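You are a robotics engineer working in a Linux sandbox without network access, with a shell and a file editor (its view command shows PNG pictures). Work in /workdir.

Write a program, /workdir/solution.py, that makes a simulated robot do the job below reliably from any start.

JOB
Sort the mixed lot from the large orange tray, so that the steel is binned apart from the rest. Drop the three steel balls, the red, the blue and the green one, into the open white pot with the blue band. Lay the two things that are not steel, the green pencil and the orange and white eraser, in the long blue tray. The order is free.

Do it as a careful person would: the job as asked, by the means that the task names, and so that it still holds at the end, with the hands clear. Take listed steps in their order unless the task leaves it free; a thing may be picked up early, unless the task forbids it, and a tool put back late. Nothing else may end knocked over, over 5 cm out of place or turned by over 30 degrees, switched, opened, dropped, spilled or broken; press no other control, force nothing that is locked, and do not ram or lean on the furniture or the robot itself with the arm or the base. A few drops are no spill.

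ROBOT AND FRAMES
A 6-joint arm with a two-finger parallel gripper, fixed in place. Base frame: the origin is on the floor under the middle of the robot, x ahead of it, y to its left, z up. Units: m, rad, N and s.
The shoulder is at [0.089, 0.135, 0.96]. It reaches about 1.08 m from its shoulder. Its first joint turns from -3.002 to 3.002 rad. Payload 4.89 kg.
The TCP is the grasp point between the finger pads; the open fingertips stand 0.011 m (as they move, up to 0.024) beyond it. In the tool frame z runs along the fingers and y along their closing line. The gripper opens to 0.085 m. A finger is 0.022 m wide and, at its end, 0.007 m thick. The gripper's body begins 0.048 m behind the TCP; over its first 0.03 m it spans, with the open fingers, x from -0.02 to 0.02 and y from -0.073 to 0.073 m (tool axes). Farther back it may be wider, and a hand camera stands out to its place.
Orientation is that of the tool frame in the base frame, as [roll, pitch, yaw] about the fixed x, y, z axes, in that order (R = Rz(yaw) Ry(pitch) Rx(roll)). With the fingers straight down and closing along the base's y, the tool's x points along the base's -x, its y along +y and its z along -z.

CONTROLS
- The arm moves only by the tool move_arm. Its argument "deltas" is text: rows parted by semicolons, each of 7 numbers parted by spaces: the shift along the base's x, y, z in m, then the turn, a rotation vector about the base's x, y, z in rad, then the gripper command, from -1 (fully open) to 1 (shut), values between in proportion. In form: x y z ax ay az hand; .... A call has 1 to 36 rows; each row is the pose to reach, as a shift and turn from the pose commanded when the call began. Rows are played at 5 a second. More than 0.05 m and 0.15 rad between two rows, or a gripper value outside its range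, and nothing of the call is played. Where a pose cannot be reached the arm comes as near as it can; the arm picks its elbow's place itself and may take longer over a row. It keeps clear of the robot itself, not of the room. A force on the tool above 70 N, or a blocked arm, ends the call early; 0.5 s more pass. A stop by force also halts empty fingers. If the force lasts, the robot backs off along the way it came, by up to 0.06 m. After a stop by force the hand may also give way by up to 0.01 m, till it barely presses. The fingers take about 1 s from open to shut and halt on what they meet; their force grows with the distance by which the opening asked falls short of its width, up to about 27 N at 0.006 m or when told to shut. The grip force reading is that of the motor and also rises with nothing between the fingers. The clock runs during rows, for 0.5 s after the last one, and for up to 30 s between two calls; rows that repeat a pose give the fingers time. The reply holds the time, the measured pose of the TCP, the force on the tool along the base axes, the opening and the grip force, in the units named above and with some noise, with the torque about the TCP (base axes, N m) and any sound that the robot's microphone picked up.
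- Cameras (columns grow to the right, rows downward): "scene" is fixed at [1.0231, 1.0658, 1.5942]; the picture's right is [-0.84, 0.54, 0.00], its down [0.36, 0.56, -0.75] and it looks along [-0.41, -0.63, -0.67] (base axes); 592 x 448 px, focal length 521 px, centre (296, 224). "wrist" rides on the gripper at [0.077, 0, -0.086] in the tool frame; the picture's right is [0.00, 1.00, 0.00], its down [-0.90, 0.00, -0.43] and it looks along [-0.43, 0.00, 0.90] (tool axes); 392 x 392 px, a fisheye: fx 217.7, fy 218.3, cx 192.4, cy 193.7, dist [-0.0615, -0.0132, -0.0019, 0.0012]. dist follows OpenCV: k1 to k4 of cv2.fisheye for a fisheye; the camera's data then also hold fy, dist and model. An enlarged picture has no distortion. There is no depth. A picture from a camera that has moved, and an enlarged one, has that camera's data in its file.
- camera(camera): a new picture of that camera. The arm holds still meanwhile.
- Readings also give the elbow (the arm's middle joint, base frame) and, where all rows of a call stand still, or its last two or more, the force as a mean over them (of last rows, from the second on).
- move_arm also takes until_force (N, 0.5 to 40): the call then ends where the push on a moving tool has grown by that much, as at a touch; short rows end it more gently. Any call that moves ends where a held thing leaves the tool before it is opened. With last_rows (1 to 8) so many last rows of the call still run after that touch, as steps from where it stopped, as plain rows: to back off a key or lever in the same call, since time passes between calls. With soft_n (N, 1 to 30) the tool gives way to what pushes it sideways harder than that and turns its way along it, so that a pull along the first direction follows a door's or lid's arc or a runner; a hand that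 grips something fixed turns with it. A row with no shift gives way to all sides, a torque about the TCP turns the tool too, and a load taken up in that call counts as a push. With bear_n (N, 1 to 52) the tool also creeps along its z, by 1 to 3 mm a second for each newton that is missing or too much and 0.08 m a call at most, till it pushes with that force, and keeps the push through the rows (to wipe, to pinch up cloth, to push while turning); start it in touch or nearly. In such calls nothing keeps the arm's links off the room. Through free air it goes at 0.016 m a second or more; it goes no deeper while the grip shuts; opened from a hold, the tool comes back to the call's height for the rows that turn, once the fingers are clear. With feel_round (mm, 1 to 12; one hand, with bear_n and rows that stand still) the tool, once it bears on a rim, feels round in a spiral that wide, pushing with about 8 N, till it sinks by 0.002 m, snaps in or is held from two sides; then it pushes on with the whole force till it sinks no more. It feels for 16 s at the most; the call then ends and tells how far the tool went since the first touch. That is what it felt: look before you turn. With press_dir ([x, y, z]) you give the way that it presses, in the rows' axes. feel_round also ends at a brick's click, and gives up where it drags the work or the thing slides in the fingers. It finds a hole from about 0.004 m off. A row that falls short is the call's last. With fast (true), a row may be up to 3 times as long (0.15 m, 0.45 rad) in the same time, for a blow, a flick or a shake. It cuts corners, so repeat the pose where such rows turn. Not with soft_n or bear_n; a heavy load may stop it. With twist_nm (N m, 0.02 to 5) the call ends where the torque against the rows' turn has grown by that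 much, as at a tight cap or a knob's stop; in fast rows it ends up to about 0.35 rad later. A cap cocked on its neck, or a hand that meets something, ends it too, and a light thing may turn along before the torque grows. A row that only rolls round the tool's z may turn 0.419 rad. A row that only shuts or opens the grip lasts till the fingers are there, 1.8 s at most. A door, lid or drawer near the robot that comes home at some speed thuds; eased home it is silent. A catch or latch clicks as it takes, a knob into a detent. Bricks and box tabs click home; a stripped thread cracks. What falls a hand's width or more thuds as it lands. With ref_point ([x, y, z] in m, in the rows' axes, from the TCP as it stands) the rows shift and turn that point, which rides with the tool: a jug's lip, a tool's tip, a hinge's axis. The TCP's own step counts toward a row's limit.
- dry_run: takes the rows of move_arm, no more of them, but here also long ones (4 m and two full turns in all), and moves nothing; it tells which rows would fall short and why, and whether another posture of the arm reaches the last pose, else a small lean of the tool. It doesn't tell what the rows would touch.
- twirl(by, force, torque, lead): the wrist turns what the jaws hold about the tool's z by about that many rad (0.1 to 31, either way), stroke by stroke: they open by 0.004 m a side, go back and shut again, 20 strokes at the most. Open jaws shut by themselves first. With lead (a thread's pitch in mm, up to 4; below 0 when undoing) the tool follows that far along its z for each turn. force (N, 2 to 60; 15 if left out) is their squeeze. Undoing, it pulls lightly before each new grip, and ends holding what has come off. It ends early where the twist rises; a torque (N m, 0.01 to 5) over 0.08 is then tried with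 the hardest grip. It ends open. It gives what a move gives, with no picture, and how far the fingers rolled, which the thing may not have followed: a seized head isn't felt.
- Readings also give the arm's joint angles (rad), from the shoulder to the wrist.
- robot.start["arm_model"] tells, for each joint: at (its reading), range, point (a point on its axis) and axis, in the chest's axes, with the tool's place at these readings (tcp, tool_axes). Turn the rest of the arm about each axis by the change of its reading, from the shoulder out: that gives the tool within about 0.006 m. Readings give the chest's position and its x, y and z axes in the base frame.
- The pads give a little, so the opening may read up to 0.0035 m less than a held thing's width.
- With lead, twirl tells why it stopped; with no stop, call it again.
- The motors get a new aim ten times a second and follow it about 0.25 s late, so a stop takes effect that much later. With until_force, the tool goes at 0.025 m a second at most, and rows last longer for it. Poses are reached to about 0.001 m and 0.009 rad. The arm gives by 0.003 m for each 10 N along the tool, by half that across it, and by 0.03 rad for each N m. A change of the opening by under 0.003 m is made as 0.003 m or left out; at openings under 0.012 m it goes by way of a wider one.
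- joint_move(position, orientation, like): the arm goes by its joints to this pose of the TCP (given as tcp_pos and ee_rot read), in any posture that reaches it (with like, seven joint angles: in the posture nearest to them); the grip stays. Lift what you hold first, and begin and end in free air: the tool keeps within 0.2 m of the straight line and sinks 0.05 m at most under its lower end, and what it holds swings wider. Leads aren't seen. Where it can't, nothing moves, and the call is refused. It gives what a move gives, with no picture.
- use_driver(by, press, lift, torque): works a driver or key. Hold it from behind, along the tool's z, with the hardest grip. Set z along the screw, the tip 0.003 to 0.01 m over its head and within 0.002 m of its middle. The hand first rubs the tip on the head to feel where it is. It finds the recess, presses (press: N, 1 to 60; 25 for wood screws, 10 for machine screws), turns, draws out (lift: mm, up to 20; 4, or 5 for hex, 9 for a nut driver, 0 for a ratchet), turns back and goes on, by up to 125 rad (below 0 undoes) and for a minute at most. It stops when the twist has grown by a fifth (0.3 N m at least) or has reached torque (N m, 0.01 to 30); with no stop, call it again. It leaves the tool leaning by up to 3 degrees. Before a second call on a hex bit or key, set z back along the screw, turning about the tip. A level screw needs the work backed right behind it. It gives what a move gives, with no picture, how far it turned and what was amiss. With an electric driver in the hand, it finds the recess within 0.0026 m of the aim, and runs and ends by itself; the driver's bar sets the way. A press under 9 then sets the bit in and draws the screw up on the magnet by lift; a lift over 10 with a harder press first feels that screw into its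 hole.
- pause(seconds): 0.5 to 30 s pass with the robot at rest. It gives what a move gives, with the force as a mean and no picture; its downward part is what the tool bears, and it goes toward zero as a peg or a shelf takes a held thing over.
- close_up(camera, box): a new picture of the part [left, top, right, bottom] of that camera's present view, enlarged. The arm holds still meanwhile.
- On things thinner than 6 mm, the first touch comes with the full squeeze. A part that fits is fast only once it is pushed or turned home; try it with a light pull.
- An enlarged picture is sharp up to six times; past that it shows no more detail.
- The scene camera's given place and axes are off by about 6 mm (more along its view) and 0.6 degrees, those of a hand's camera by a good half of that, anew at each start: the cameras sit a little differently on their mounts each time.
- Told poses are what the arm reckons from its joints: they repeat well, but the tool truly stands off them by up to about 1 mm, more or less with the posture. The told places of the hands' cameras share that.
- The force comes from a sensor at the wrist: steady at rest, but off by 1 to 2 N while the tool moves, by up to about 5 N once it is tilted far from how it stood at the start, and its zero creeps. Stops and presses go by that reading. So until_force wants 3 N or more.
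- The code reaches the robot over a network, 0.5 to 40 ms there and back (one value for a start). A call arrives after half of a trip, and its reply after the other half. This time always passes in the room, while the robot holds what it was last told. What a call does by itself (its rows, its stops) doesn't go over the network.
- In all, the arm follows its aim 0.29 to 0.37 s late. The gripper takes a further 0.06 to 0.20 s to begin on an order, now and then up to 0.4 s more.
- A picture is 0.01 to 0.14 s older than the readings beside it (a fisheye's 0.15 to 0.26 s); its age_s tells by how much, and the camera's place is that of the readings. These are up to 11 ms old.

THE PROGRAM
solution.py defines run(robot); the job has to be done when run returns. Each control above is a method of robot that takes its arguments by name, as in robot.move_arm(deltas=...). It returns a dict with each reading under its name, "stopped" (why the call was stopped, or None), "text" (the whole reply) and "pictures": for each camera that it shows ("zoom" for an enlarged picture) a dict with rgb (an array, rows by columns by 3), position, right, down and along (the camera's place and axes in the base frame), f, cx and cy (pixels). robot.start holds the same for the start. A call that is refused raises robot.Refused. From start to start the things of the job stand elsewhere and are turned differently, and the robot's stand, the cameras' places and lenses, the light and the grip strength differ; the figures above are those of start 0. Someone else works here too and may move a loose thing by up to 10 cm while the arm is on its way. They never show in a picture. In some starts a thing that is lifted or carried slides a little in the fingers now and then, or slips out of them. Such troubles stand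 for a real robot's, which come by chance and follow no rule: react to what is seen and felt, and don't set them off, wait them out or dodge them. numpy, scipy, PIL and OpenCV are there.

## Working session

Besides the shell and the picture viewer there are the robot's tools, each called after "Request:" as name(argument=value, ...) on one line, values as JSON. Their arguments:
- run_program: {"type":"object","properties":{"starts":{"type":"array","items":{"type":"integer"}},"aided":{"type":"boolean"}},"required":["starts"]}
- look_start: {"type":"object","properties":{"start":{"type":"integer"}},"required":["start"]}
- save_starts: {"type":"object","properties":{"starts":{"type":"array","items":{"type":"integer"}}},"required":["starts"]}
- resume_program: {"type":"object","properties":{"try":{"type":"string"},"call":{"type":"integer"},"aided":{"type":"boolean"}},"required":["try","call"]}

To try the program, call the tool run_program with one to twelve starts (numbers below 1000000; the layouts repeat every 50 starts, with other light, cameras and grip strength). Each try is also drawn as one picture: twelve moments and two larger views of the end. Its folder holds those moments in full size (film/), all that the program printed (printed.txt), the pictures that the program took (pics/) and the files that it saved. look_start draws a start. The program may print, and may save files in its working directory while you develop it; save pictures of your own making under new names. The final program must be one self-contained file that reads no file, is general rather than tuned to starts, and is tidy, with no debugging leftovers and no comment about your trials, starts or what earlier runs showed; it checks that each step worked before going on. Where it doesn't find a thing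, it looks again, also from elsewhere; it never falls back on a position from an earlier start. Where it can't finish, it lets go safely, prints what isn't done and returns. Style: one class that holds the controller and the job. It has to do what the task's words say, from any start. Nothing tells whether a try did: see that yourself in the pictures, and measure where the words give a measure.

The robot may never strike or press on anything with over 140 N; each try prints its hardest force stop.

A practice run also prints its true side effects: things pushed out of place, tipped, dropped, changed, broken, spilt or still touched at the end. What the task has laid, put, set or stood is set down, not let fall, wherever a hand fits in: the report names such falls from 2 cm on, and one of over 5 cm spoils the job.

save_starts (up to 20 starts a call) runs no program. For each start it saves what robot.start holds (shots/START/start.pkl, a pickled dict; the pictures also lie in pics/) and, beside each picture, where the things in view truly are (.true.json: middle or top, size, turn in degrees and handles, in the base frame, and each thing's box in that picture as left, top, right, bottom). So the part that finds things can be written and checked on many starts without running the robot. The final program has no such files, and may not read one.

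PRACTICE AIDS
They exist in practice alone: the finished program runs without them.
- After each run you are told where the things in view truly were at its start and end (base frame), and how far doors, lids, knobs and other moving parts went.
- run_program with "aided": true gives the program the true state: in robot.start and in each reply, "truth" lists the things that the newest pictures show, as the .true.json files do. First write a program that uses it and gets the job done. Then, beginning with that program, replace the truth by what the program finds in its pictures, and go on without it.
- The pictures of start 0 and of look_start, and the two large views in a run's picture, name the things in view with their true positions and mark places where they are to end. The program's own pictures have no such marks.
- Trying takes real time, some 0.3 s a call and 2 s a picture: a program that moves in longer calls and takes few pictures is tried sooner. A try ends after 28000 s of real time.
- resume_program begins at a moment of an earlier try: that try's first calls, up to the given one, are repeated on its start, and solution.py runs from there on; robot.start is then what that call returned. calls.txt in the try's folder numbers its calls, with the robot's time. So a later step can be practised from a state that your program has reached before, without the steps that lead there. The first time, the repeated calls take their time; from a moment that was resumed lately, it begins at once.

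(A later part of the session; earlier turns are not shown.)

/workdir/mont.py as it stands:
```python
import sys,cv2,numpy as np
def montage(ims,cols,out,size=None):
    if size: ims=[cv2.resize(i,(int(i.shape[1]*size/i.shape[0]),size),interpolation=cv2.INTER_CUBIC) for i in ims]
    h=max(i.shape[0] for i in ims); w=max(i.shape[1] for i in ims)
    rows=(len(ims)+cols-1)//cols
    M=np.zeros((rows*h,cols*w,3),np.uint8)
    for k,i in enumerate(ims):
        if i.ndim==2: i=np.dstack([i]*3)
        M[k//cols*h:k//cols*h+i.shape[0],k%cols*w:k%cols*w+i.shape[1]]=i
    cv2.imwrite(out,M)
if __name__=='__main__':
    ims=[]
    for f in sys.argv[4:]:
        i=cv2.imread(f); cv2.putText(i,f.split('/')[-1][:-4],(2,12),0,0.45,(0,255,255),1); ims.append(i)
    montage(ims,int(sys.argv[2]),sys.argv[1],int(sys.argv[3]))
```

```bash
cd /workdir; sed -n 330,700p core.py
```

```text
            return np.concatenate([function(part) for part in np.array_split(rows, len(rows) // 4000 + 1)])

        fits = []
        for model in self.models[name]:
            if around is self.where.get(name):
                fits.append(self.refine(view, model, around))
            colour, seed_x, seed_z, seed_radius = model["seed"]
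            steps = np.arange(-radius - seed_x, radius + seed_x, model["step"])
            spots = np.dstack(np.meshgrid(steps, steps, 0.0)).reshape(-1, 3)
            spots = spots[np.linalg.norm(spots, axis=1) <= radius + seed_x] + (*around[:2], self.floor + seed_z)
            patch = np.vstack([circle(seed_radius, 0, 6)[0], np.zeros(3)])
            strength = in_batches(lambda part: self.seen_mean(self.sample(view, colour, part[:, None] + patch)), spots)
            turns = np.arange(0, np.pi if name in TRAYS else 2 * np.pi, model.get("turn", 7.0))
            keep = np.argsort(-strength)[:60000 // len(turns)]
            spots = np.repeat(spots[keep[strength[keep] > 0.3]], len(turns), axis=0)
            if not len(spots):
                continue
            to_camera = view["position"] - spots
            yaws = np.resize(turns, len(spots)) if "turn" in model else np.arctan2(to_camera[:, 1], to_camera[:, 0])
            places = np.column_stack([(spots - seed_x * level(yaws))[:, :2], yaws])
            scores = in_batches(lambda part: self.score(view, model, part, model["step"] / 2), places)
            for _ in range(4):
                place = places[scores.argmax()]
                if scores.max() > 0.2:
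                    fits.append(self.refine(view, model, place))
                scores[np.linalg.norm(places[:, :2] - place[:2], axis=1) < 2.5 * model["step"]] = 0
        return sorted(fits, key=lambda fit: 0.05 * apart(fit[1], around) / radius - fit[0])

    def take_view(self, camera):
        return self.make_view(self.robot.camera(camera=camera)["pictures"][camera], camera == "wrist")

    def look(self, spot, radius):
        """Two views from the hand: one enlarged about a spot, and the whole one."""
        whole = self.take_view("wrist")
        size = whole["maps"]["grey"].shape[0]
        ring = self.project(whole, circle(radius, self.floor, 12)[0] + (*spot[:2], 0))
        ring = np.nan_to_num(ring, nan=size / 2)
        half = np.clip(np.ptp(ring, axis=0).max() / 2, size / 10, size / 3.2)
        middle = np.clip((ring.min(axis=0) + ring.max(axis=0)) / 2, half, size - half)
        box = [int(edge) for edge in (*(middle - half), *(middle + half))]
        return self.make_view(self.robot.close_up(camera="wrist", box=box)["pictures"]["zoom"], True), whole

    def find(self, name, views, around, radius):
        """A thing's place in the first of the views that shows it well, or None."""
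        half_x, half_y, top = SIZE[name]
        corners = grid((-half_x, half_x), (-half_y, half_y), 0)
        for view in views:
            for score, place in self.match(view, name, around, radius):
                unmoved = around is self.where.get(name) and apart(place, around) < 0.005
                if score < LEAST_SCORE[name] - 0.12 * unmoved:
                    continue
                pixels = self.project(view, np.insert(to_base(corners, place), 2, self.floor + top, axis=1))
                if view is views[-1] or ((pixels > 0) & (pixels < view["maps"]["grey"].shape[::-1])).all():
                    return place
                break
        return None

    def notice(self, names, views, spot):
        """Bring the places of those things that were near a spot up to date; gives the ones seen."""
        seen = set()
        for name in names:
            last = self.where.get(name)
            if last is not None and apart(last, spot) < 0.12 + SIZE[name][0]:
                place = self.find(name, views, last, 0.11)
                if place is not None:
                    self.where[name] = place
                    seen.add(name)
        return seen

    def shows_print(self):
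        """Whether the eraser, just seen, has its lettered face up: a dark line along the sleeve's middle."""
        place = self.where["eraser"]
        points = to_base(grid(np.linspace(-0.022, 0.002, 24), np.linspace(-0.007, 0.007, 15), 0), place)
        points = np.insert(points, 2, self.floor + SIZE["eraser"][2], axis=1).reshape(24, 15, 3)
        across = self.sample(self.look(place, 0.06)[0], "tone", points)[..., :2].mean(axis=(0, 2))
        return (np.minimum(across[:-10], across[10:]) - across[5:-5]).max() > 0.06

    def spots_to_search(self, name):
        """Where to look for a thing: the likely places first, then the bench around them."""
        scene = self.first_scene
        if name in self.where:
            yield from [self.where[name]] * 2
        if name in LOT:
            yield from (self.where[key] for key in (HOME[name], "orange tray") if key in self.where)
        else:
            yield from (place for _, place in self.match(scene, name, self.root, 1.15)[:2])
            yield from (place for _, place in self.match(self.take_view("scene"), name, self.root, 1.15)[:3])
        along = scene["axes"][2]
        middle = self.where.get(name, scene["position"] + along * (self.floor - scene["position"][2]) / along[2])
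        steps = np.arange(-3, 4) * 0.22
        for spot in sorted(grid(steps, steps, 0) + middle, key=lambda spot: apart(spot, middle)):
            if 0.5 < apart(spot, self.root) < 1.12 and apart(spot, middle) < 0.7:
                yield spot

    def locate(self, name):
        """Find a thing and look at it from above; gives the things seen there."""
        if not self.held:
            self.opening = FULL_OPENING
        for spot in self.spots_to_search(name):
            for _ in range(3):
                pot = spot if name == "pot" else self.where.get("pot", self.root)
                into_pot = apart(spot, pot) < SIZE["pot"][0]
                roll = self.roll(*self.aim) if apart(spot, self.root) < 1.0 else 0.0
                pose = self.view_into(pot) if into_pot else self.view_onto(spot, OVERVIEW, roll)
                if pose is None:
                    break
                self.travel(pose)
                views = self.look(spot, 0.075 if into_pot else 0.14)
                place = self.find(name, views, spot, 0.2)
                if place is None:
                    self.change_side()
                    break
                if apart(place, spot) < 0.015:
                    self.where[name] = place
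                    others = [other for other in self.where if other not in (name, self.held and self.held["name"])]
                    return {name} | self.notice(others, views, place)
                spot = place
        raise GiveUp(f"the {name} is nowhere to be seen")

    def calibrate(self):
        """Measure the hand camera's error and the floor's height by seeing the balls from several sides."""
        balls = [ball for ball in BALLS if ball in self.where]
        sightings = []
        side = np.copysign(1, self.roll(*self.aim))
        for offset, roll, lean in CALIBRATION_VIEWS:
            spot = np.mean([self.where[ball] for ball in balls], axis=0)
            self.travel(self.view_onto(spot, offset, side * roll, lean))
            views = self.look(spot, 0.035 + max(apart(spot, self.where[ball]) for ball in balls))[:1]
            for ball in self.notice(balls, views, spot):
                centre = np.append(self.where[ball][:2], self.floor + SIZE[ball][0])
                sightings.append((views[0], balls.index(ball), views[0]["axes"] @ unit(centre - views[0]["position"])))

        def misses(unknowns):
            mount, floor, places = unknowns[:6], unknowns[6], unknowns[7:].reshape(-1, 2)
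            rows = [mount / (0.003, 0.003, 0.006, 0.008, 0.008, 0.008), [(floor - self.floor) / 0.01]]
            for view, index, ray in sightings:
                position, axes = self.mounted(view, mount)
                centre = np.append(places[index], floor + SIZE[balls[index]][0])
                rows.append(np.cross(axes @ (centre - position), ray)[:2] / 0.0003)
            return np.concatenate(rows)

        guess = np.concatenate([self.mount, [self.floor], *(self.where[ball][:2] for ball in balls)])
        fit = least_squares(misses, guess, x_scale=0.003, loss="soft_l1", f_scale=2.0)
        if len(sightings) < 3 * len(balls) or np.abs(fit.fun).max() > 6:
            raise Mishap("the views of the balls do not agree")
        self.mount, self.floor = fit.x[:6], fit.x[6]

    # ------------------------------------------------------------------ moving

    def pose(self):
        return np.array(self.reading["tcp_pos"]), Rotation.from_euler("xyz", self.reading["ee_rot"]).as_matrix()

    @staticmethod
    def tip_length(opening):
        """How far the fingertips stand beyond the TCP."""
        return np.sqrt(0.057 ** 2 - (opening / 2 - 0.0063) ** 2) - 0.0327

    def posture(self, position, axis):
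        """For a TCP and tool axis: the arm's swing, the wrist's outward direction and the reach to spare."""
        wrist = position - self.hand_length * axis - self.root
        swing = np.arctan2(wrist[1], wrist[0]) - np.arcsin(self.side_offset / np.hypot(wrist[0], wrist[1]))
        across = level(swing + np.pi / 2)
        outward = unit(np.cross(axis, across))
        stretch = np.linalg.norm(wrist - self.wrist_length * outward - self.side_offset * across)
        return swing, outward, self.arm_length - stretch

    def roll(self, position, rotation):
        outward = self.posture(position, rotation[:, 2])[1]
        return np.arctan2(outward @ rotation[:, 1], -outward @ rotation[:, 0])

    def rolled(self, position, axis, roll):
        """The tool's rotation with this axis and this roll of the wrist."""
        outward = self.posture(position, axis)[1]
        x = -outward * np.cos(roll) - np.cross(axis, outward) * np.sin(roll)
        return np.column_stack([x, np.cross(axis, x), axis])

    @staticmethod
    def downward(heading, pitch=0.0):
        """The tool's rotation with its x at a heading and the fingers down, pitched about their closing line."""
        upright = np.column_stack([level(heading), level(heading - np.pi / 2), -UP])
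        return upright @ Rotation.from_rotvec((0, pitch, 0)).as_matrix()

    def leaned(self, point, rotation, offset, back=0.0, least=0.0):
        """The pose that puts an offset of the tool at a point, leaning outward as far as reach demands.

        The pose is also in reach when drawn back along the tool. None where there is no such pose.
        """
        hinge = level(self.posture(point, -UP)[0] - np.pi / 2)
        for lean in np.arange(least, 0.9, 0.02):
            turned = Rotation.from_rotvec(lean * hinge).as_matrix() @ rotation
            position, axis = point - turned @ offset, turned[:, 2]
            if all(self.posture(position - d * axis, axis)[2] > 0.008 for d in (0, back)):
                return (position, turned) if abs(self.roll(position, turned)) < ROLL_LIMIT else None
        return None

    def view_onto(self, spot, offset, roll, lean=0.0):
        """A pose from which the hand camera sees a spot on the floor, in front of the fingers."""
        point, roll = np.append(spot[:2], self.floor), np.clip(roll, -ROLL_OUTWARD, ROLL_OUTWARD)
        return self.leaned(point, self.rolled(point, -UP, roll), offset, least=lean)

    def view_into(self, pot):
        """A pose with the hand camera straight above the pot, so that all of its bottom is seen."""
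        point = np.append(pot[:2], self.floor + 0.23)
        return self.leaned(point, self.facing_inward(point), HAND_CAMERA, least=0.1)

    def facing_inward(self, point):
        return self.rolled(point, -UP, np.copysign(ROLL_OUTWARD, self.roll(*self.aim)))

    def raised(self, pose, height):
        """The pose drawn back along the tool to at least a height over the floor, and kept in reach."""
        position, axis = pose[0], pose[1][:, 2]
        position = position + axis * max(self.floor + height - position[2], 0) / axis[2]
        while self.posture(position, axis)[2] < 0.005:
            position = position - 0.002 * level(self.posture(position, axis)[0])
        return position, pose[1]

    def play(self, poses, **guard):
        """Send poses to the arm; False where a guarded move ends at a touch."""
        hand = np.clip(1 - 2 * self.opening / FULL_OPENING, -1, 1)
        while poses:
            rows = []
            for position, rotation in poses[:36]:
                turn = Rotation.from_matrix(rotation @ self.aim[1].T).as_rotvec()
                if np.linalg.norm(turn) > 2.9:
                    break
                rows.append(" ".join(f"{value:.5f}" for value in (*(position - self.aim[0]), *turn, hand)))
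            self.reading = self.robot.move_arm(deltas=";".join(rows), **guard)
            self.aim, poses = poses[len(rows) - 1], poses[len(rows):]
            stopped = self.reading["stopped"]
            if stopped or np.linalg.norm(self.pose()[0] - self.aim[0]) > 0.006:
                self.aim = self.pose()
                if guard and stopped and self.still_holding():
                    return False
                raise Mishap(stopped or "the arm fell short")
        return True

    def move(self, *goals, step=0.04, **guard):
        """Go through poses in straight lines, rolling the wrist the way that its range allows."""
        poses = []
        for (p0, r0), (p1, r1) in zip((self.aim,) + goals, goals):
            roll0, roll1, length = self.roll(p0, r0), self.roll(p1, r1), np.linalg.norm(p1 - p0)
            turn = abs(roll1 - roll0) + np.linalg.norm(r1[:, 2] - r0[:, 2]) + 2 * length
            count = int(max(length / step, turn / 0.135)) + 1
            for part in np.arange(1, count + 1) / count:
                position, axis = p0 + part * (p1 - p0), unit(r0[:, 2] + part * (r1[:, 2] - r0[:, 2]))
                poses.append((position, self.rolled(position, axis, roll0 + part * (roll1 - roll0))))
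        return self.play(poses + poses[-1:] * (1 if guard else 2), **guard)

    def travel(self, goal, height=CLEAR_HEIGHT):
        """Go up to a height, across and down to a pose."""
        if goal is None:
            raise Mishap("the place is out of reach")
        self.move(self.raised(self.aim, height), self.raised(goal, height), goal, step=0.02 if self.held else 0.04)

    def withdraw(self, height=CLEAR_HEIGHT):
        self.move(self.raised(self.aim, height), step=0.02)

    def change_side(self):
        """Roll the wrist in free air, so that the next look and the next grasp come from another side."""
        position, rotation = self.raised(self.aim, CLEAR_HEIGHT)
        roll = np.clip(wrap(self.roll(position, rotation) + 2.1), -ROLL_OUTWARD, ROLL_OUTWARD)
        self.travel((position, self.rolled(position, rotation[:, 2], roll)))

    def grip(self, opening):
        self.opening = opening
        self.play([self.aim] * 4)

    def feel_down(self, pose, force):
        """Go down along the tool to a pose, or a little past it, till a touch; gives the height over the pose."""
        position, rotation = pose
        if self.move((position - 0.008 * rotation[:, 2], rotation), step=0.005, until_force=force + 0.5):
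            self.move((position + 0.007 * rotation[:, 2], rotation), step=0.002, until_force=force)
        return self.aim[0][2] - position[2]

    def shift(self, by, step=0.005):
        self.move((self.aim[0] + by, self.aim[1]), step=step)

    # ------------------------------------------------------------------ planning

    def obstacles(self, without):
        """The snags, and points on the outlines of all known things but one, at their tops and halfway up."""
        points = list(self.snags)
        for name, place in self.where.items():
            half_x, half_y, top = SIZE[name]
            if name == without:
                continue
            if name == "pot" or name in BALLS:
                outline = circle(half_x, 0, 12 if name in BALLS else 80)[0]
            else:
                insets = (0, WALL) if name in TRAYS else (0,)
                outline = np.vstack([rectangle(half_x - d, half_y - d, 0, 0.003)[0] for d in insets])
            outline = to_base(outline, place)
            points += [np.column_stack([outline, np.full(len(outline), self.floor + z)]) for z in (top, top / 2)]
        return np.vstack(points)

    @staticmethod
    def clearance(points, opening):
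        """The room between points, given from the fingertips in tool axes, and the fingers' way down."""
        room = np.inf
        for half_width, thickness, setback in FINGER_PARTS:
            aside = box_distance(points[..., :2], half_width, opening / 2 + thickness)
            below = points[..., 2] + setback
            distance = np.where((aside > 0) & (below > 0), np.hypot(aside, below), np.maximum(aside, below))
            room = np.minimum(room, distance.min(axis=-1, initial=1.0))
        return room

    def stances(self, point, headings):
        """The tool's rotations that reach a point at these headings, with what speaks against each."""
        now = self.roll(*self.aim)
        for heading, pitch in product(headings, (0, -0.14, 0.14)):
            pose = self.leaned(point, self.downward(heading, pitch), (0, 0, self.tip_length(0)), back=0.04)
            if pose is not None:
                yield heading, pose[1], 0.0002 * abs(self.roll(*pose) - now) + 0.007 * abs(pitch)

    def plan_grasp(self, name):
        """The grasp that leaves the fingers most room and holds the thing well, or None.

        It is: the fingertips' middle as they touch the floor, the tool's rotation, the opening,
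        the width that is gripped and the tool's heading against the thing.
        """
        place, (half_x, half_y, top) = self.where[name], SIZE[name]
        origin = np.append(place[:2], self.floor)
        points = self.obstacles(name) - origin
        points = points[np.linalg.norm(points[:, :2], axis=1) < half_x + 0.07]
        if name in BALLS:
            ways = [(np.arange(48) * np.pi / 24, 2 * half_y, np.linspace(-0.007, 0.007, 5))]
        else:
            ways = [(place[2] + np.array([0, np.pi]), 2 * half_y, np.linspace(-0.6, 0.6, 13) * half_x)]
            if 2 * half_x < FULL_OPENING - 0.02:
                ways.append((place[2] + np.array([-1, 1]) * np.pi / 2, 2 * half_x, np.linspace(-0.006, 0.006, 5)))

        best, best_worth = None, -np.inf
        for headings, width, offsets in ways:
            for heading, rotation, drawback in self.stances(origin, headings):
                for gap in (0.008, 0.005, 0.003, 0.002):
                    opening = width + 2 * gap
                    lowest = np.abs(rotation[2, :2]) @ (PAD_HALF_WIDTH, opening / 2 + PAD_THICKNESS)
                    tips = top / 2 * UP + offsets[:, None] * rotation[:, 0]
                    bite = (lowest - tips[:, 2]) / rotation[2, 2]
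                    tips = tips + bite[:, None] * rotation[:, 2]
                    room = np.minimum(self.clearance((points - tips[:, None]) @ rotation, opening), gap)
                    worth = (np.minimum(room, 0.004) + 0.1 * np.minimum(room, gap) + np.minimum(bite, 0.004)
                             - 0.0012 * np.abs(offsets) / offsets.max() - 0.001 * (offsets < -0.001)
                             - 0.012 * width - drawback)
                    worth[(room < 0.0012) | (bite < min(0.002, top / 2 - 0.0035))] = -np.inf
                    pick = worth.argmax()
                    if worth[pick] > best_worth:
                        best_worth = worth[pick]
                        best = tips[pick], rotation, opening, width, heading - place[2]
        return best

    def plan_nudge(self, name):
        """Where and how the shut fingertips fit on a thing's top, and the way that frees it."""
        place, (half_x, half_y, top) = self.where[name], SIZE[name]
        origin = np.append(place[:2], self.floor)
        points = self.obstacles(name) - origin
        points = points[np.linalg.norm(points[:, :2], axis=1) < half_x + 0.07]
        best, best_worth = None, -np.inf
        for _, rotation, drawback in self.stances(origin, np.arange(48) * np.pi / 24):
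            offsets = grid(np.linspace(-0.009, 0.009, 9), np.linspace(-0.005, 0.005, 5), 0)
            tips = top * UP + offsets @ rotation.T
            room = self.clearance((points - tips[:, None]) @ rotation, 0.002)
            worth = np.minimum(room, 0.002) - 0.1 * np.linalg.norm(offsets, axis=1) - drawback
            if worth.max() > best_worth:
                best, best_worth = (tips[worth.argmax()], rotation), worth.max()
        if best is None or not len(points):
            raise GiveUp("it is out of reach")
        spine = level(place[2])
        away = np.outer(np.clip(points @ spine, half_y - half_x, half_x - half_y), spine) - points * (1, 1, 0)
        push = away / (np.linalg.norm(away, axis=1, keepdims=True) + 0.003) ** 4
        return (*best, unit(push.sum(axis=0)))
```

```bash
cd /workdir; sed -n 700,1000p core.py; cat devwrap.py
```

```text
        return (*best, unit(push.sum(axis=0)))

    def plan_lay(self):
        """The pose that lays the held thing in the blue tray, clear of the walls and of what lies there."""
        name, tray = self.held["name"], self.where["blue tray"]
        half_x, half_y, _ = SIZE[name]
        points = self.obstacles(name)
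        points = points[np.linalg.norm(points[:, :2] - tray[:2], axis=1) < 0.15]
        spare_x, spare_y = np.subtract(SIZE["blue tray"], SIZE[name])[:2] - 0.012
        near_side = np.sign(to_local(self.root, tray)[1])
        wish = np.array([0, (0.021 if name == "pencil" else -0.014) * near_side])
        opening = self.held["width"] + 0.008
        best, best_worth = None, -np.inf
        for spot in grid(np.linspace(-spare_x, spare_x, 7), np.linspace(-spare_y, spare_y, 21), 0):
            centre = np.append(to_base(spot, tray), self.floor)
            room = box_distance(to_local(points, np.append(centre[:2], tray[2])), half_x, half_y).min()
            for flip in (0, np.pi):
                rotation = self.downward(tray[2] + self.held["turn"] + flip)
                pose = self.leaned(centre, rotation, self.held["offset"], back=0.04)
                if pose is None:
                    continue
                tips = pose[0] + self.tip_length(opening) * pose[1][:, 2]
                fingers = self.clearance((points - tips) @ pose[1], opening)
                worth = (min(room, 0.01) + min(fingers, 0.005) - 0.04 * np.linalg.norm(spot[:2] - wish)
                         - 0.002 * abs(self.roll(*pose) - self.roll(*self.aim)) - 0.01 * np.hypot(*pose[1][:2, 2]))
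                if worth > best_worth:
                    best, best_worth = pose, worth
        return best

    def plan_lay_across(self):
        """The pose that lays the held thing across the middle of the orange tray."""
        tray = self.where["orange tray"]
        poses = [self.leaned(np.append(tray[:2], self.floor), self.downward(tray[2] + self.held["turn"] + turn),
                             self.held["offset"], back=0.04) for turn in (-np.pi / 2, np.pi / 2)]
        return min(filter(None, poses), key=lambda pose: abs(self.roll(*pose) - self.roll(*self.aim)), default=None)

    def plan_drop(self):
        """The pose with the fingertips well inside the pot."""
        point = np.append(self.where["pot"][:2], self.floor + SIZE["pot"][2] - 0.024)
        tips = (0, 0, self.tip_length(self.held["width"]))
        return self.leaned(point, self.facing_inward(point), tips, back=0.06, least=0.1)

    # ------------------------------------------------------------------ handling

    def still_holding(self):
        return not self.held or self.reading["grip_width"] > 0.4 * self.held["width"]

    def touching(self, name, tips, rotation, opening):
        """The pose with the fingertips' middle at `tips`, counted from a thing's place."""
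        origin = np.append(self.where[name][:2], self.floor)
        return origin + tips - self.tip_length(opening) * rotation[:, 2], rotation

    def hover(self, name, tips, rotation, opening):
        """Bring the fingers over a thing, and make sure of its place."""
        self.grip(opening)
        low = LOW_HEIGHT + 0.006 + 1.5 * tips[2]
        for height in (CLEAR_HEIGHT, low, low):
            expected = self.where[name]
            self.travel(self.raised(self.touching(name, tips, rotation, opening), low), height)
            if not self.notice([name], self.look(expected, SIZE[name][0] + 0.03), expected):
                raise Mishap("it is not seen under the hand")
            along, across = np.abs(to_local(self.where[name], expected))
            shift = np.hypot(along / 4 if name == "pencil" else along, across)
            turn = 0 if name in BALLS else abs(wrap(self.where[name][2] - expected[2], np.pi))
            if shift > 0.01 or turn > 0.08:
                raise Mishap("it has moved")
            if shift < 0.003:
                return
        raise Mishap("it does not lie still")

    def reach_down(self, name, tips, rotation):
        """Lower the hovering fingers till they touch; gives how much higher than planned they did."""
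        pose = self.touching(name, tips, rotation, self.opening)
        self.move(self.raised(pose, LOW_HEIGHT - 0.004), step=0.01)
        return self.feel_down(pose, 3.5)

    def take(self, name, tips, rotation, width, turn):
        """Reach down to a thing of this width, grip it and lift it. `turn` is the tool's heading against it."""
        opening, height = self.opening, self.reach_down(name, tips, rotation)
        if height > 0.0045:
            pads = grid((-0.007, 0.007), np.array([-0.5, 0.5]) * (opening + PAD_THICKNESS), self.tip_length(opening))
            self.snags.append(self.aim[0] + pads @ rotation.T)
            raise Mishap("a finger met something on its way down")
        self.shift((0.001 + self.tip_length(width) - self.tip_length(opening)) * UP)
        self.grip(0)
        if not 0.4 * width < self.reading["grip_width"] < width + 0.003:
            self.grip(opening)
            raise Mishap("the fingers missed it")
        origin = np.append(self.where[name][:2], self.floor + height)
        self.held = dict(name=name, width=self.reading["grip_width"], turn=turn,
                         offset=(origin - self.aim[0]) @ rotation, taken_at=self.aim)
        self.snags = []
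        self.withdraw(LOW_HEIGHT)

    def pick(self, name):
        """Take up a thing that has just been located."""
        grasp = self.plan_grasp(name)
        if grasp is None:
            self.nudge(name)
            raise Mishap("there was no room for the fingers")
        tips, rotation, opening, width, turn = grasp
        self.hover(name, tips, rotation, opening)
        self.take(name, tips, rotation, width, turn)

    def nudge(self, name):
        """Draw a thing away from what hems it in, with a fingertip on its top."""
        before = self.before_nudge.setdefault(name, dict(self.where))
        if any(apart(self.where[vessel], before[vessel]) > 0.022 for vessel in VESSELS):
            raise GiveUp("it cannot be freed without dragging something else along")
        tips, rotation, way = self.plan_nudge(name)
        self.hover(name, tips, rotation, 0.002)
        self.reach_down(name, tips, rotation)
        self.shift(-0.001 * UP)
        self.shift(0.02 * way, step=0.004)

    def carry_height(self, goal):
        """Low, unless the pot is near the way."""
        way = np.linspace(self.aim[0], goal[0], 40)[:, :2]
        near_pot = np.linalg.norm(way - self.where["pot"][:2], axis=1).min() < 0.16
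        return CLEAR_HEIGHT if near_pot else LOW_HEIGHT

    def bring_over(self, home, plan, height):
        """Carry the held thing over its home and look, until that stands where it was expected."""
        settled = False
        for _ in range(7):
            expected, pose = self.where[home], plan()
            if pose is None:
                raise Mishap(f"the {home} is out of reach")
            if settled:
                self.move(self.raised(pose, height), step=0.01)
                return pose
            self.travel(self.raised(pose, height), self.carry_height(pose))
            views = self.look(expected, SIZE[home][0] + 0.03)
            if not self.still_holding():
                raise Mishap("the fingers are empty")
            if not self.notice([home], views, expected):
                self.locate(home)
                continue
            if home in TRAYS:
                self.notice([name for name in LOT if HOME[name] == home and name != self.held["name"]], views, expected)
            turned = abs(wrap(self.where[home][2] - expected[2], np.pi)) if home in TRAYS else 0
            settled = apart(self.where[home], expected) < 0.004 and turned < 0.05
        raise Mishap(f"the {home} does not stand still")

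    def under_hand(self):
        position, rotation = self.pose()
        return np.append((position + rotation @ self.held["offset"])[:2],
                         np.arctan2(rotation[1, 0], rotation[0, 0]) - self.held["turn"])

    def let_go(self):
        name, width = self.held["name"], self.held["width"]
        self.where[name], self.held = self.under_hand(), None
        self.grip(width + 0.009)

    def set_down(self):
        """Ease the touch of the held thing, let go of it and leave."""
        self.shift(0.001 * UP)
        self.let_go()
        self.withdraw()

    def lay(self, tray, plan):
        if self.feel_down(self.bring_over(tray, plan, LOW_HEIGHT), 5) > 0.018:
            raise Mishap(f"something is in the way in the {tray}")
        self.set_down()

    def drop(self):
        pose = self.bring_over("pot", self.plan_drop, CLEAR_HEIGHT)
        if not self.move(pose, step=0.005, until_force=4) and self.aim[0][2] > pose[0][2] + 0.012:
            raise Mishap("the fingers met the pot's rim")
        self.let_go()
        self.withdraw()

    def turn_over(self):
        """Bring a tipped eraser into the emptied orange tray or, once there, roll it onto its next face."""
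        self.turns_left -= 1
        place, tray = self.where["eraser"], self.where["orange tray"]
        if apart(place, tray) > 0.02 or abs(np.cos(place[2] - tray[2])) > 0.3:
            self.pick("eraser")
            self.lay("orange tray", self.plan_lay_across)
            return
        turn = np.copysign(np.pi / 2, to_local(self.where["pot"], place)[1])  # the hand tilts away from the pot
        upright, before, after = (self.downward(place[2] + turn, pitch) for pitch in (0, *TURNING_PITCHES))
        length = 2 * SIZE["eraser"][0]
        self.hover("eraser", 0.006 * UP, upright, length + 0.014)
        self.take("eraser", PAD_HALF_WIDTH * abs(before[2, 0]) * UP, before, length, turn)
        position = np.append(tray[:2], self.floor) - after @ self.held["offset"]
        self.move((position + 0.025 * UP, after), step=0.01)
        if self.move((position, after), step=0.002, until_force=4):
            raise Mishap("it did not touch down")
        self.set_down()

    def recover(self):
        """Get the hand empty and clear; what it still holds is set down where it was taken."""
        for attempt in range(5):
            try:
                if self.held and self.still_holding() and attempt < 3:
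                    pose = self.held["taken_at"]
                    self.travel(self.raised(pose, LOW_HEIGHT), self.carry_height(pose))
                    self.feel_down(pose, 4)
                if self.held:
                    self.let_go()
                self.withdraw()
                self.change_side()
                return
            except self.troubles as trouble:
                print(f"clearing the hand: {trouble}")

    # ------------------------------------------------------------------ the job

    def lies_at_home(self, name):
        place, home, (half_x, half_y, _) = self.where[name], self.where[HOME[name]], SIZE[name]
        if name in BALLS:
            return apart(place, home) < SIZE["pot"][0] - WALL
        inside = box_distance(to_local(place, home), *SIZE["blue tray"][:2]) < 0
        return inside and box_distance(to_local(self.obstacles(name), place), half_x, half_y - 0.002).min() > 0

    def is_tipped(self):
        """Whether the eraser, just located, shows no lettering from two sides; glare may hide it from one."""
        if not self.turns_left or self.shows_print():
            return False
        self.change_side()
        self.locate("eraser")
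        return not self.shows_print()

    def inspect(self, name):
        """Look for a thing and tell how it lies: "home", "astray" or "tipped"."""
        seen = self.locate(name)
        if name == "eraser" and self.is_tipped():
            return "tipped"
        if HOME[name] not in seen and self.lies_at_home(name):
            self.locate(HOME[name])
        return "home" if self.lies_at_home(name) else "astray"

    def is_sorted(self, name):
        return self.inspect(name) == "home"

    def survey(self):
        """Find the lot, get to know the hand camera by it, and find the places that it is to go to."""
        self.locate("orange tray")
        tray = self.where["orange tray"]
        views = self.look(tray, 0.14)
        for name in LOT:
            place = self.find(name, views, tray, 0.12)
            if place is not None:
                self.where[name] = place
        if "eraser" in self.where and self.is_tipped():
            self.turns_left = 0  # it is untouched, so its faces cannot be told apart
        if not any(ball in self.where for ball in BALLS):
            self.locate(BALLS[0])
        self.calibrate()
        self.locate("pot")
        self.locate("blue tray")
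        return True

    def sort(self, name):
        """Do the next step that a thing needs; True where it is seen to need none."""
        state = self.inspect(name)
        if state == "tipped":
            self.turn_over()
        elif state == "astray":
            self.pick(name)
            if name in BALLS:
                self.drop()
            else:
                self.lay("blue tray", self.plan_lay)
        return state == "home"

    def insist(self, label, step, attempts=ATTEMPTS):
        """Repeat a step until it gives True, clearing the hand after each trouble."""
        for _ in range(attempts):
            try:
                if step():
                    return True
            except (*self.troubles, GiveUp) as trouble:
                print(f"{label}: {trouble}")
                self.recover()
                if isinstance(trouble, GiveUp):
                    break
        return False

    def work(self):
        left = LOT
        if self.insist("survey", self.survey):
            for _ in range(ROUNDS):
                for name in left:
                    self.insist(name, partial(self.sort, name))
                left = [name for name in LOT[::-1] if not self.insist(name, partial(self.is_sorted, name), 2)]
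                if not left:
                    break
        print("Not sorted: " + ", ".join(left) if left else "Everything is sorted.")


def run(robot):
    Sorter(robot).work()


# ---------------- development wrapper ----------------
np.set_printoptions(suppress=True)
import sys as _sys, pickle as _pickle, time as _time, traceback as _tb
_TN = {'pot': 'ball pot', 'blue tray': 'blue rail tray', 'orange tray': 'orange block tray'}


class Spy:
    def __init__(self, robot):
        self._r = robot; self.start = robot.start; self.Refused = robot.Refused; self.truth = {}; self.S = None; self.log = []; self.clock = 0
        self.note(robot.start)

    def note(self, r):
        self.clock = r.get('clock', self.clock)
        for t in r.get('truth') or []:
            if 'battery' in t['name'] or 'peg' in t['name'] or 'riser' in t['name'] or 'tile' in t['name']: continue
            c = np.array(t.get('centre', t.get('top')))
            old = self.truth.get(t['name'])
            held = self.S and self.S.held and self.S.held['name'] == t['name']
            if old is not None and np.linalg.norm(old[:2] - c[:2]) > 0.004 and not held:
                print(f"   [{self.clock}] TRUE {t['name']} {np.round(old,3)} -> {c} {t.get('yaw',0)} tilt {t.get('tilt')}")
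            self.truth[t['name']] = np.array([c[0], c[1], np.radians(t.get('yaw', 0)), c[2]])

    def __getattr__(self, k):
        def f(**kw):
            r = getattr(self._r, k)(**kw)
            self.note(r)
            if r.get('pictures') and self.S:
                st = [x.name for x in _tb.extract_stack() if x.name in ('locate', 'calibrate', 'pick', 'lay', 'drop', 'survey', 'nudge', 'shows_print', 'turn_over')]
                self.log.append(dict(tag=(st[-1] if st else '') + '_' + self.S.cur + ('_zoom' if k == 'close_up' else ''), pictures=r['pictures'], truth=r.get('truth'),
                                     pose=self.S.pose(), width=self.S.reading['grip_width'], held=self.S.held, mount=self.S.mount, floor=self.S.floor, clock=self.clock))
            if r.get('stopped') and 'as was asked' not in r['stopped']: print(f'   [{self.clock}] STOP', r['stopped'], r['tcp_pos'], r['grip_width'], r['text'].split('chest axes')[-1][60:200].replace('\n', ' '))
            return r
        return f


class Dev(Sorter):
    cur = ''

    def locate(self, name):
        self.cur = name
        return super().locate(name)

    def match(self, view, name, around, radius):
        f = super().match(view, name, around, radius)
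        self.lastfits.append('/'.join(f'{s:.2f}' for s, _ in f[:1] + [g for g in f[1:] if apart(g[1], f[0][1]) > 0.02][:1]))
        return f
    lastfits = []

    def find(self, name, views, around, radius):
        self.lastfits = []
        p = super().find(name, views, around, radius)
        t = self.robot.truth.get(_TN.get(name, name)); e = ''
        if p is not None and t is not None:
            l = to_local(p, t if name not in BALLS + ('pot',) else t * (1, 1, 0, 1)) * 1000
            e = f'err {l[0]:.1f} {l[1]:.1f}' + ('' if name in BALLS + ('pot',) else f' {np.degrees(wrap(p[2]-t[2],np.pi)):.1f}')
        print(f"  [{self.robot.clock}] #{len(self.robot.log)-1} {self.robot.log[-1]['tag']}: find {name} {self.lastfits} {None if p is None else np.round(p,3)} {e}")
        return p

    def calibrate(self):
        global least_squares
        ls = least_squares
        def spy(*a, **k):
            r = ls(*a, **k); print('CAL', np.round(r.x[:7] * 1000, 1), 'n', (len(r.fun) - 7) // 2, 'rms %.2f max %.2f' % (np.sqrt(np.mean(r.fun[7:] ** 2)), np.abs(r.fun).max())); return r
        least_squares = spy
        try: return super().calibrate()
        finally: least_squares = ls

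    def plan_grasp(self, name):
        t0 = _time.process_time(); g = super().plan_grasp(name)
        print('GRASP', name, g and [np.round(v if np.ndim(v) < 2 else v[:, 2], 4).tolist() for v in g], 't %.1f' % (_time.process_time() - t0))
        return g

    def feel_down(self, pose, force):
        e = (self.pose()[0] - self.aim[0]) * 1000
        h = super().feel_down(pose, force)
        print(f"  [{self.robot.clock}] touch h={h*1000:.1f} z={self.aim[0][2]:.4f} aimerr {np.round(e,1)} xyerr {np.round((self.aim[0]-pose[0])[:2]*1000,1)} F {self.reading['wrist_force']} lean {np.hypot(*pose[1][:2,2]):.2f}")
        return h

    def shows_print(self):
        r = super().shows_print(); t = [t for t in self.robot.log[-1]['truth'] or [] if t['name'] == 'eraser']
        print(f"  [{self.robot.clock}] #{len(self.robot.log)-1} PRINT {r} true tilt {t and t[0].get('tilt')}")
        if t and r != (t[0].get('tilt') < 45): print('PRINT WRONG')
        return r

    def grip(self, w):
        super().grip(w)
        if w == 0: print(f"  [{self.robot.clock}] shut {self.reading['grip_width']} F {self.reading['wrist_force']}")

    def let_go(self):
        print(f"  [{self.robot.clock}] let go {self.held['name']} w {self.reading['grip_width']} at {np.round(self.aim[0],3)} lean {np.hypot(*self.aim[1][:2,2]):.2f} F {self.reading['wrist_force']}")
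        super().let_go()


def run(robot):
    out = _sys.stdout
    _sys.stdout = open('dev.txt', 'w')
    spy = Spy(robot); S = Dev(spy); spy.S = S
    try:
        if 'prestep' in globals(): prestep(S, spy)
        else: S.work()
    except Exception:
        _tb.print_exc(file=_sys.stdout)
    finally:
        print('END', spy.clock, 'cpu %.0f' % _time.process_time())
        _pickle.dump(spy.log, open('log.pkl', 'wb'))
        _sys.stdout.close(); _sys.stdout = out
    for l in open('dev.txt'):
        if not l.startswith((' ', 'GRASP', 'CAL')): print(l.rstrip()[:150])
```

```bash
cd /workdir; ls runs | tail -15; sed -n 20,200p runs/020_start20/dev.txt | cut -c1-190 | sed -n 15,110p
```

```text
019_start24
019_start26
019_start4
020_start105
020_start110
020_start111
020_start112
020_start119
020_start122
020_start128
020_start150
020_start157
020_start165
020_start179
020_start20
  [53.1] #27 locate_pencil_zoom: find blue ball ['0.94'] [ 0.692  0.509 -2.885] err -0.8 0.0
  [53.1] #27 locate_pencil_zoom: find green ball ['0.95/0.65'] [ 0.682  0.562 -0.672] err -0.5 -0.1
  [53.1] #27 locate_pencil_zoom: find eraser ['0.93/0.84'] [0.636 0.607 5.494] err 0.3 -0.5 -0.2
GRASP pencil [[0.0, 0.0, 0.0], [0.0, 0.0, -1.0], 0.0174, 0.0074, 0.0] t 0.1
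  [60.2] #29 pick_pencil_zoom: find pencil ['0.93/0.73'] [0.625 0.528 5.497] err -1.6 -0.4 -0.0
  [66.3] touch h=-0.6 z=0.8264 aimerr [-0.5 -0.   0.2] xyerr [-0.4  0.1] F [-0.5, 0.4, 0.2] lean 0.00
  [69.5] shut 0.0075 F [0.0, -0.3, -0.5]
   [75.6] STOP stopped in row 20: the held thing left the tool; the commanded pose is now the measured one [0.4016, 0.7989, 0.866] 0.0 , 1.0]] stopped in row 20: the held thing left the tool
pencil: stopped in row 20: the held thing left the tool; the commanded pose is now the measured one
  [75.6] let go pencil w 0.0 at [0.402 0.799 0.866] lean 0.00 F [-0.2, -1.2, -0.5]
  [86.8] #31 locate_pencil_zoom: find pencil ['0.93/0.87'] [0.434 0.75  5.194] err -1.4 2.1 2.6
  [89.1] #33 locate_pencil_zoom: find pencil ['0.86/0.83'] [0.44  0.738 5.231] err 12.2 1.6 4.7
  [89.1] #33 locate_pencil_zoom: find blue tray ['0.85/0.71', '0.81/0.58'] [0.385 0.845 1.894] err 2.5 -3.0 0.5
GRASP pencil [[0.0085, -0.0149, 0.0], [0.0, 0.0, -1.0], 0.0234, 0.0074, 0.0] t 0.0
  [98.3] #35 pick_pencil_zoom: find pencil ['0.90/0.79'] [0.429 0.755 5.156] err -7.6 -0.5 0.4
  [100.3] #37 pick_pencil_zoom: find pencil ['0.89/0.78'] [0.431 0.752 5.16 ] err -4.2 -0.1 0.6
  [104.3] touch h=11.1 z=0.8379 aimerr [-0.7  0.1 -0.1] xyerr [0.  0.4] F [0.5, -0.5, 0.9] lean 0.00
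pencil: a finger met something on its way down
  [113.6] #39 locate_pencil_zoom: find pencil ['0.86/0.83'] [0.441 0.74  5.16 ] err 10.7 4.4 0.6
  [115.7] #41 locate_pencil_zoom: find pencil ['0.86/0.82'] [0.441 0.741 5.152] err 9.8 3.8 0.2
  [115.7] #41 locate_pencil_zoom: find blue tray ['0.83/0.69', '0.81/0.59'] [0.385 0.844 1.894] err 2.9 -3.3 0.5
GRASP pencil [[-0.011, 0.0233, 0.0], [0.0, 0.0, -1.0], 0.0174, 0.0074, 3.1416] t 0.0
  [123.2] #43 pick_pencil_zoom: find pencil ['0.87/0.86'] [0.431 0.748 5.107] err -1.0 -1.6 -2.4
  [125.3] #45 pick_pencil_zoom: find pencil ['0.86/0.81'] [0.447 0.719 5.107] err 32.3 0.3 -2.4
  [127.4] #47 pick_pencil_zoom: find pencil ['0.83/0.83'] [0.446 0.721 5.111] err 30.6 0.6 -2.1
  [131.4] touch h=11.4 z=0.8384 aimerr [-0.1  0.   0.1] xyerr [0.1 0.3] F [0.3, 0.4, 0.6] lean 0.00
pencil: a finger met something on its way down
  [144.6] #49 locate_pencil_zoom: find pencil ['0.91/0.83'] [0.43  0.748 5.108] err -1.8 -2.8 -2.4
  [146.6] #51 locate_pencil_zoom: find pencil ['0.89/0.83'] [0.431 0.746 5.107] err 0.6 -2.6 -2.4
  [146.6] #51 locate_pencil_zoom: find blue tray ['0.82/0.66', '0.82/0.59'] [0.389 0.847 1.894] err 2.1 1.8 0.5
GRASP pencil [[0.0166, -0.0397, 0.0], [0.0, 0.0, -1.0], 0.0234, 0.0074, 0.0] t 0.1
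  [153.7] #53 pick_pencil_zoom: find pencil ['0.83/0.79'] [0.437 0.743 5.201] err 6.3 1.0 3.0
pencil: it has moved
  [163.0] #55 locate_pencil_zoom: find pencil ['0.86/0.81'] [0.439 0.738 5.231] err 11.4 1.5 4.7
  [163.0] #55 locate_pencil_zoom: find blue tray ['0.84/0.69', '0.81/0.60'] [0.385 0.845 1.894] err 2.4 -3.2 0.5
GRASP pencil [[-0.0171, 0.0299, 0.0], [0.0, 0.0, -1.0], 0.0234, 0.0074, 3.1416] t 0.0
  [170.1] #57 pick_pencil_zoom: find pencil ['0.86/0.85'] [0.453 0.707 5.108] err 45.8 0.8 -2.4
pencil: it has moved
  [183.4] #59 locate_pencil_zoom: find pencil ['0.92/0.83'] [0.43  0.749 5.108] err -2.0 -2.9 -2.4
  [185.7] #61 locate_pencil_zoom: find pencil ['0.88/0.82'] [0.431 0.746 5.096] err 1.2 -2.8 -3.0
  [185.7] #61 locate_pencil_zoom: find blue tray ['0.82/0.65', '0.82'] [0.39  0.847 1.894] err 2.2 2.1 0.5
GRASP pencil [[0.0161, -0.0399, 0.0], [0.0, 0.0, -1.0], 0.0234, 0.0074, 0.0] t 0.1
  [193.0] #63 pick_pencil_zoom: find pencil ['0.84/0.77'] [0.437 0.743 5.205] err 6.7 1.4 3.2
pencil: it has moved
  [202.3] #65 locate_pencil_zoom: find pencil ['0.86/0.81'] [0.44  0.737 5.235] err 13.0 1.9 4.9
  [202.3] #65 locate_pencil_zoom: find blue tray ['0.84/0.69', '0.81'] [0.385 0.845 1.894] err 2.5 -3.3 0.5
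GRASP pencil [[0.0129, -0.0224, 0.0], [0.0, 0.0, -1.0], 0.0234, 0.0074, 0.0] t 0.0
  [211.6] #67 pick_pencil_zoom: find pencil ['0.84/0.79'] [0.432 0.748 5.107] err 0.1 -0.7 -2.4
pencil: it has moved
  [221.1] #69 locate_pencil_zoom: find pencil ['0.86/0.83'] [0.442 0.739 5.16 ] err 12.3 4.8 0.6
  [221.1] #69 locate_pencil_zoom: find blue tray ['0.84/0.70', '0.82/0.59'] [0.385 0.844 1.894] err 2.7 -3.1 0.5
GRASP pencil [[0.0112, -0.0233, 0.0], [0.0, 0.0, -1.0], 0.0234, 0.0074, 0.0] t 0.0
  [230.1] #71 pick_pencil_zoom: find pencil ['0.86/0.78'] [0.428 0.757 2.002] err -10.7 -0.7 -0.3
  [232.2] #73 pick_pencil_zoom: find pencil ['0.89/0.85'] [0.431 0.752 5.145] err -4.2 -0.1 -0.2
  [238.3] touch h=-2.7 z=0.8241 aimerr [-0.1  0.2  0.3] xyerr [-0.2  0.2] F [0.6, -0.1, 0.7] lean 0.00
  [241.7] shut 0.0071 F [0.4, -0.1, -0.6]
  [246.4] #75 lay_pencil_zoom: find blue tray ['0.88/0.67'] [0.386 0.848 1.897] err -0.1 -0.8 0.7
  [252.9] touch h=-1.5 z=0.8265 aimerr [ 0.  -1.2  0.2] xyerr [-0.2 -0.7] F [0.5, 0.8, 0.0] lean 0.00
  [254.2] let go pencil w 0.0071 at [0.375 0.816 0.828] lean 0.00 F [0.2, -0.2, -0.9]
  [262.9] #77 locate_red ball_zoom: find red ball ['0.95'] [0.724 0.534 2.69 ] err -0.7 -0.2
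  [262.9] #77 locate_red ball_zoom: find orange tray ['0.88/0.64', '0.77/0.52'] [0.655 0.553 2.359] err 2.0 -0.8 0.2
  [262.9] #77 locate_red ball_zoom: find blue ball ['0.94'] [ 0.693  0.509 -1.303] err -0.3 0.1
  [262.9] #77 locate_red ball_zoom: find green ball ['0.95'] [ 0.682  0.562 -1.337] err 0.0 -0.1
  [262.9] #77 locate_red ball_zoom: find eraser ['0.94/0.81'] [0.636 0.607 5.481] err 0.5 -0.2 -0.9
GRASP red ball [[0.0, 0.0, 0.0], [0.0, 0.0, -1.0], 0.0287, 0.0127, 1.8914] t 0.4
  [269.7] #79 pick_red ball_zoom: find red ball ['0.97'] [0.724 0.534 2.69 ] err -0.7 -0.2
  [275.5] touch h=-0.7 z=0.8258 aimerr [-0.3 -0.1 -0.2] xyerr [0.1 0.4] F [0.5, 0.0, 0.2] lean 0.00
  [278.8] shut 0.0122 F [0.0, 0.0, -0.2]
  [286.0] #81 drop_red ball_zoom: find pot ['0.88/0.36', '0.88/0.39'] [ 0.77   0.337 -0.313] err -0.3 0.5
  [290.7] let go red ball w 0.0122 at [0.767 0.336 0.861] lean 0.10 F [-0.2, -1.0, 0.0]
  [297.0] #83 locate_red ball_zoom: find red ball ['0.90'] [ 0.768  0.337 -0.391] err -1.6 0.8
  [297.0] #83 locate_red ball_zoom: find pot ['0.87/0.43'] [ 0.769  0.336 -0.313] err -0.6 0.3
  [299.7] #85 locate_blue ball_zoom: find blue ball ['0.93/0.69'] [0.692 0.509 0.154] err -0.9 0.3
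  [299.7] #85 locate_blue ball_zoom: find orange tray ['0.86/0.64'] [0.654 0.555 2.359] err -0.3 -0.0 0.2
  [299.7] #85 locate_blue ball_zoom: find green ball ['0.95'] [ 0.682  0.562 -1.337] err -0.3 0.4
  [299.7] #85 locate_blue ball_zoom: find eraser ['0.93/0.83'] [0.636 0.608 5.506] err 0.3 0.1 0.5
GRASP blue ball [[0.0, 0.0, 0.0], [0.0, 0.0, -1.0], 0.0287, 0.0127, -0.023] t 0.4
  [305.5] #87 pick_blue ball_zoom: find blue ball ['0.91'] [0.692 0.509 0.095] err -0.6 0.1
  [311.3] touch h=-0.7 z=0.8258 aimerr [ 0.6  0.1 -0.1] xyerr [0.7 0.2] F [0.2, 0.0, 0.9] lean 0.00
  [314.7] shut 0.0122 F [0.0, -0.7, 0.0]
  [320.1] #89 drop_blue ball_zoom: find pot ['0.87/0.36', '0.87/0.44'] [ 0.77   0.337 -0.114] err -0.0 0.5
  [324.8] let go blue ball w 0.0122 at [0.768 0.336 0.861] lean 0.10 F [-0.3, -0.4, -0.3]
   [326.5] TRUE red ball [0.77  0.336 0.89  0.808] -> [0.802 0.333 0.808] 64.0 tilt 74
   [326.5] TRUE blue ball [ 0.769  0.336 -0.942  0.844] -> [0.746 0.347 0.808] -51.0 tilt 161
  [330.9] #91 locate_blue ball_zoom: find blue ball ['0.90/0.11'] [ 0.745  0.347 -0.399] err -1.2 0.2
  [332.7] #93 locate_blue ball_zoom: find blue ball ['0.90'] [ 0.745  0.347 -0.219] err -1.3 0.1
  [332.7] #93 locate_blue ball_zoom: find red ball ['0.90/0.11'] [ 0.802  0.334 -3.13 ] err -0.3 0.7
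  [332.7] #93 locate_blue ball_zoom: find pot ['0.87/0.35', '0.84/0.36'] [ 0.769  0.337 -0.422] err -0.5 0.6
  [335.7] #95 locate_green ball_zoom: find green ball ['0.94'] [0.682 0.562 0.211] err -0.2 0.2
  [335.7] #95 locate_green ball_zoom: find orange tray ['0.82'] [0.654 0.555 2.356] err -0.4 -0.2 0.0
  [335.7] #95 locate_green ball_zoom: find eraser ['0.93/0.84'] [0.636 0.608 5.506] err -0.0 0.4 0.5
GRASP green ball [[0.0, 0.0, 0.0], [0.0, 0.0, -1.0], 0.0287, 0.0127, -0.2108] t 0.3
  [341.6] #97 pick_green ball_zoom: find green ball ['0.96'] [ 0.682  0.562 -0.038] err -0.0 0.1
  [347.3] touch h=-0.5 z=0.8260 aimerr [-0.2 -0.8  0.4] xyerr [-0.2 -0.5] F [0.0, 0.1, 0.2] lean 0.00
  [350.4] shut 0.0122 F [-0.4, -0.2, -0.9]
  [356.4] #99 drop_green ball_zoom: find pot ['0.88/0.36', '0.87'] [ 0.769  0.336 -0.307] err -0.5 0.3
```

```bash
cd /workdir; cat showk.py; cat t10.py; cat summ.py; cat t9.py
```

```text
import sys,pickle,cv2,re
from mont import montage
ims=[]
for a in sys.argv[3:]:
    d,ks=a.split('#'); L=pickle.load(open('runs/'+d+'/log.pkl','rb'))
    for k in map(int,ks.split(',')):
        e=L[k]
        for c,p in e['pictures'].items():
            i=p['rgb'][...,::-1].copy(); cv2.putText(i,f"{d[4:]} {k} {e['tag']}",(2,12),0,0.45,(0,255,255),1); ims.append(i)
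montage(ims,int(sys.argv[1]),'pics/a.png',int(sys.argv[2]))
from offline import *
from mont import montage
np.set_printoptions(suppress=True,linewidth=200,precision=2)
n=sys.argv[1]; mode=sys.argv[2]; ims=[]
for a in sys.argv[3:]:
    d,k=a.split('#'); L=pickle.load(open('runs/'+d+'/log.pkl','rb')); e=L[int(k)]; S=mk()
    S.mount=e['mount']; S.floor=e['floor']; v=viewof(S,e); t,z=truth(e['truth'],n)
    F=S.match(v,n,t,0.2)
    F=[f for f in F if (apart(f[1],t)>0.04)==(mode=='false')]; sc,pl=max(F,key=lambda f:f[0])
    for m in S.models[n]:
        print(a,'%.2f'%S.score(v,m,pl[None],0.0005)[0],np.array([S.score(v,dict(m,parts=[p]),pl[None],0.0005)[0] for p in m['parts']]))
    im=list(e['pictures'].values())[0]['rgb'][...,::-1].copy()
    P=to_base(rectangle(*SIZE[n][:2],0,0.004)[0],pl); px=S.project(v,np.column_stack([P,np.full(len(P),S.floor+SIZE[n][2])]))
    for p in px:
        if np.isfinite(p).all(): cv2.circle(im,tuple(int(x) for x in p),1,(255,0,255),-1)
    ims.append(im)
montage(ims,4,'pics/a.png',392)
import sys,glob,re,numpy as np,os
from collections import defaultdict
R=defaultdict(list)
for d in sorted(glob.glob(sys.argv[1])):
    if not os.path.exists(d+'/dev.txt'): continue
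    cal=False; T=open(d+'/dev.txt').read().splitlines()
    print('==',d,[l for l in T if l.startswith('CAL')],T[-2:])
    for l in T:
        if l.startswith('CAL'): cal=True
        m=re.search(r"#(\d+) (\w+?)_.*: find (.*?) (\[.*?\]) (None|\[.*?\]) ?(?:err (.*))?",l)
        if m:
            sc=[float(x.split('/')[0] or 0) for x in eval(m[4])]
            key=(m[2],re.sub('(red|green) ball','ball',m[3]))
            if m[5]=='None': print('   MISS',l.strip()); continue
            e=[abs(float(x)) for x in m[6].split()] if m[6] and cal else [0,0]
            R[key].append((sc[-1],*(e+[0])[:3],d[5:]+'#'+m[1]))
        elif re.search(r'STOP|TRUE (?!\w+ ball)',l) or not l.startswith((' ','GRASP','CAL','END','Every')): print('  ',l[:190])
for k,a in sorted(R.items()):
    w=[x[-1] for x in a]; a=np.array([x[:-1] for x in a])
    print(f'{k[0]:9} {k[1]:12} n={len(a):3} score min {a[:,0].min():.2f} ({w[a[:,0].argmin()]}) med {np.median(a[:,0]):.2f} err med {np.round(np.median(a[:,1:],0),1)} max {a[:,1:].max(0)} ({w[a[:,1:3].max(1).argmax()]})')
from offline import *
from collections import defaultdict
R=defaultdict(list); names=sys.argv[1].split(',')
for d in sorted(glob.glob(sys.argv[2])):
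    if not os.path.exists(d+'/log.pkl') if (os:=__import__('os')) else 0: continue
    L=pickle.load(open(d+'/log.pkl','rb')); S=mk()
    for k,e in enumerate(L):
        if not e['tag'].endswith('zoom') or not e['truth']: continue
        for n in names:
            if not (e['tag'].startswith(('locate_'+n,'pick_'+n)) or (n=='pot' and e['tag'].startswith('drop'))): continue
            t,z=truth(e['truth'],n)
            if t is None: continue
            S.mount=e['mount']; S.floor=e['floor']; v=viewof(S,e)
            c=np.array([t[0],t[1],0.81 if n!='pot' else 0.86]); px=S.project(v,c)
            if not ((px>60)&(px<330)).all(): continue
            F=S.match(v,n,t,0.2); err=[np.linalg.norm(p[:2]-t[:2]) for _,p in F]
            good=[f for f,x in zip(F,err) if x<0.015]; bad=[f[0] for f,x in zip(F,err) if x>0.04]
            sc,pl=best(good); R[n,e['tag'][:4]].append((sc,max(bad+[0]),np.linalg.norm(pl[:2]-t[:2])*1000,f'{d[5:]}#{k}'))
for k,a in sorted(R.items()):
    print(k,len(a),'med %.2f'%np.median([x[0] for x in a]),'err med %.1f max %.1f'%(np.median([x[2] for x in a]),max(x[2] for x in a)))
    print('  low',[('%.2f'%x[0],x[3]) for x in sorted(a)[:6]])
    print('  false',[('%.2f'%x[1],x[3]) for x in sorted(a,key=lambda x:-x[1])[:4]])
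```

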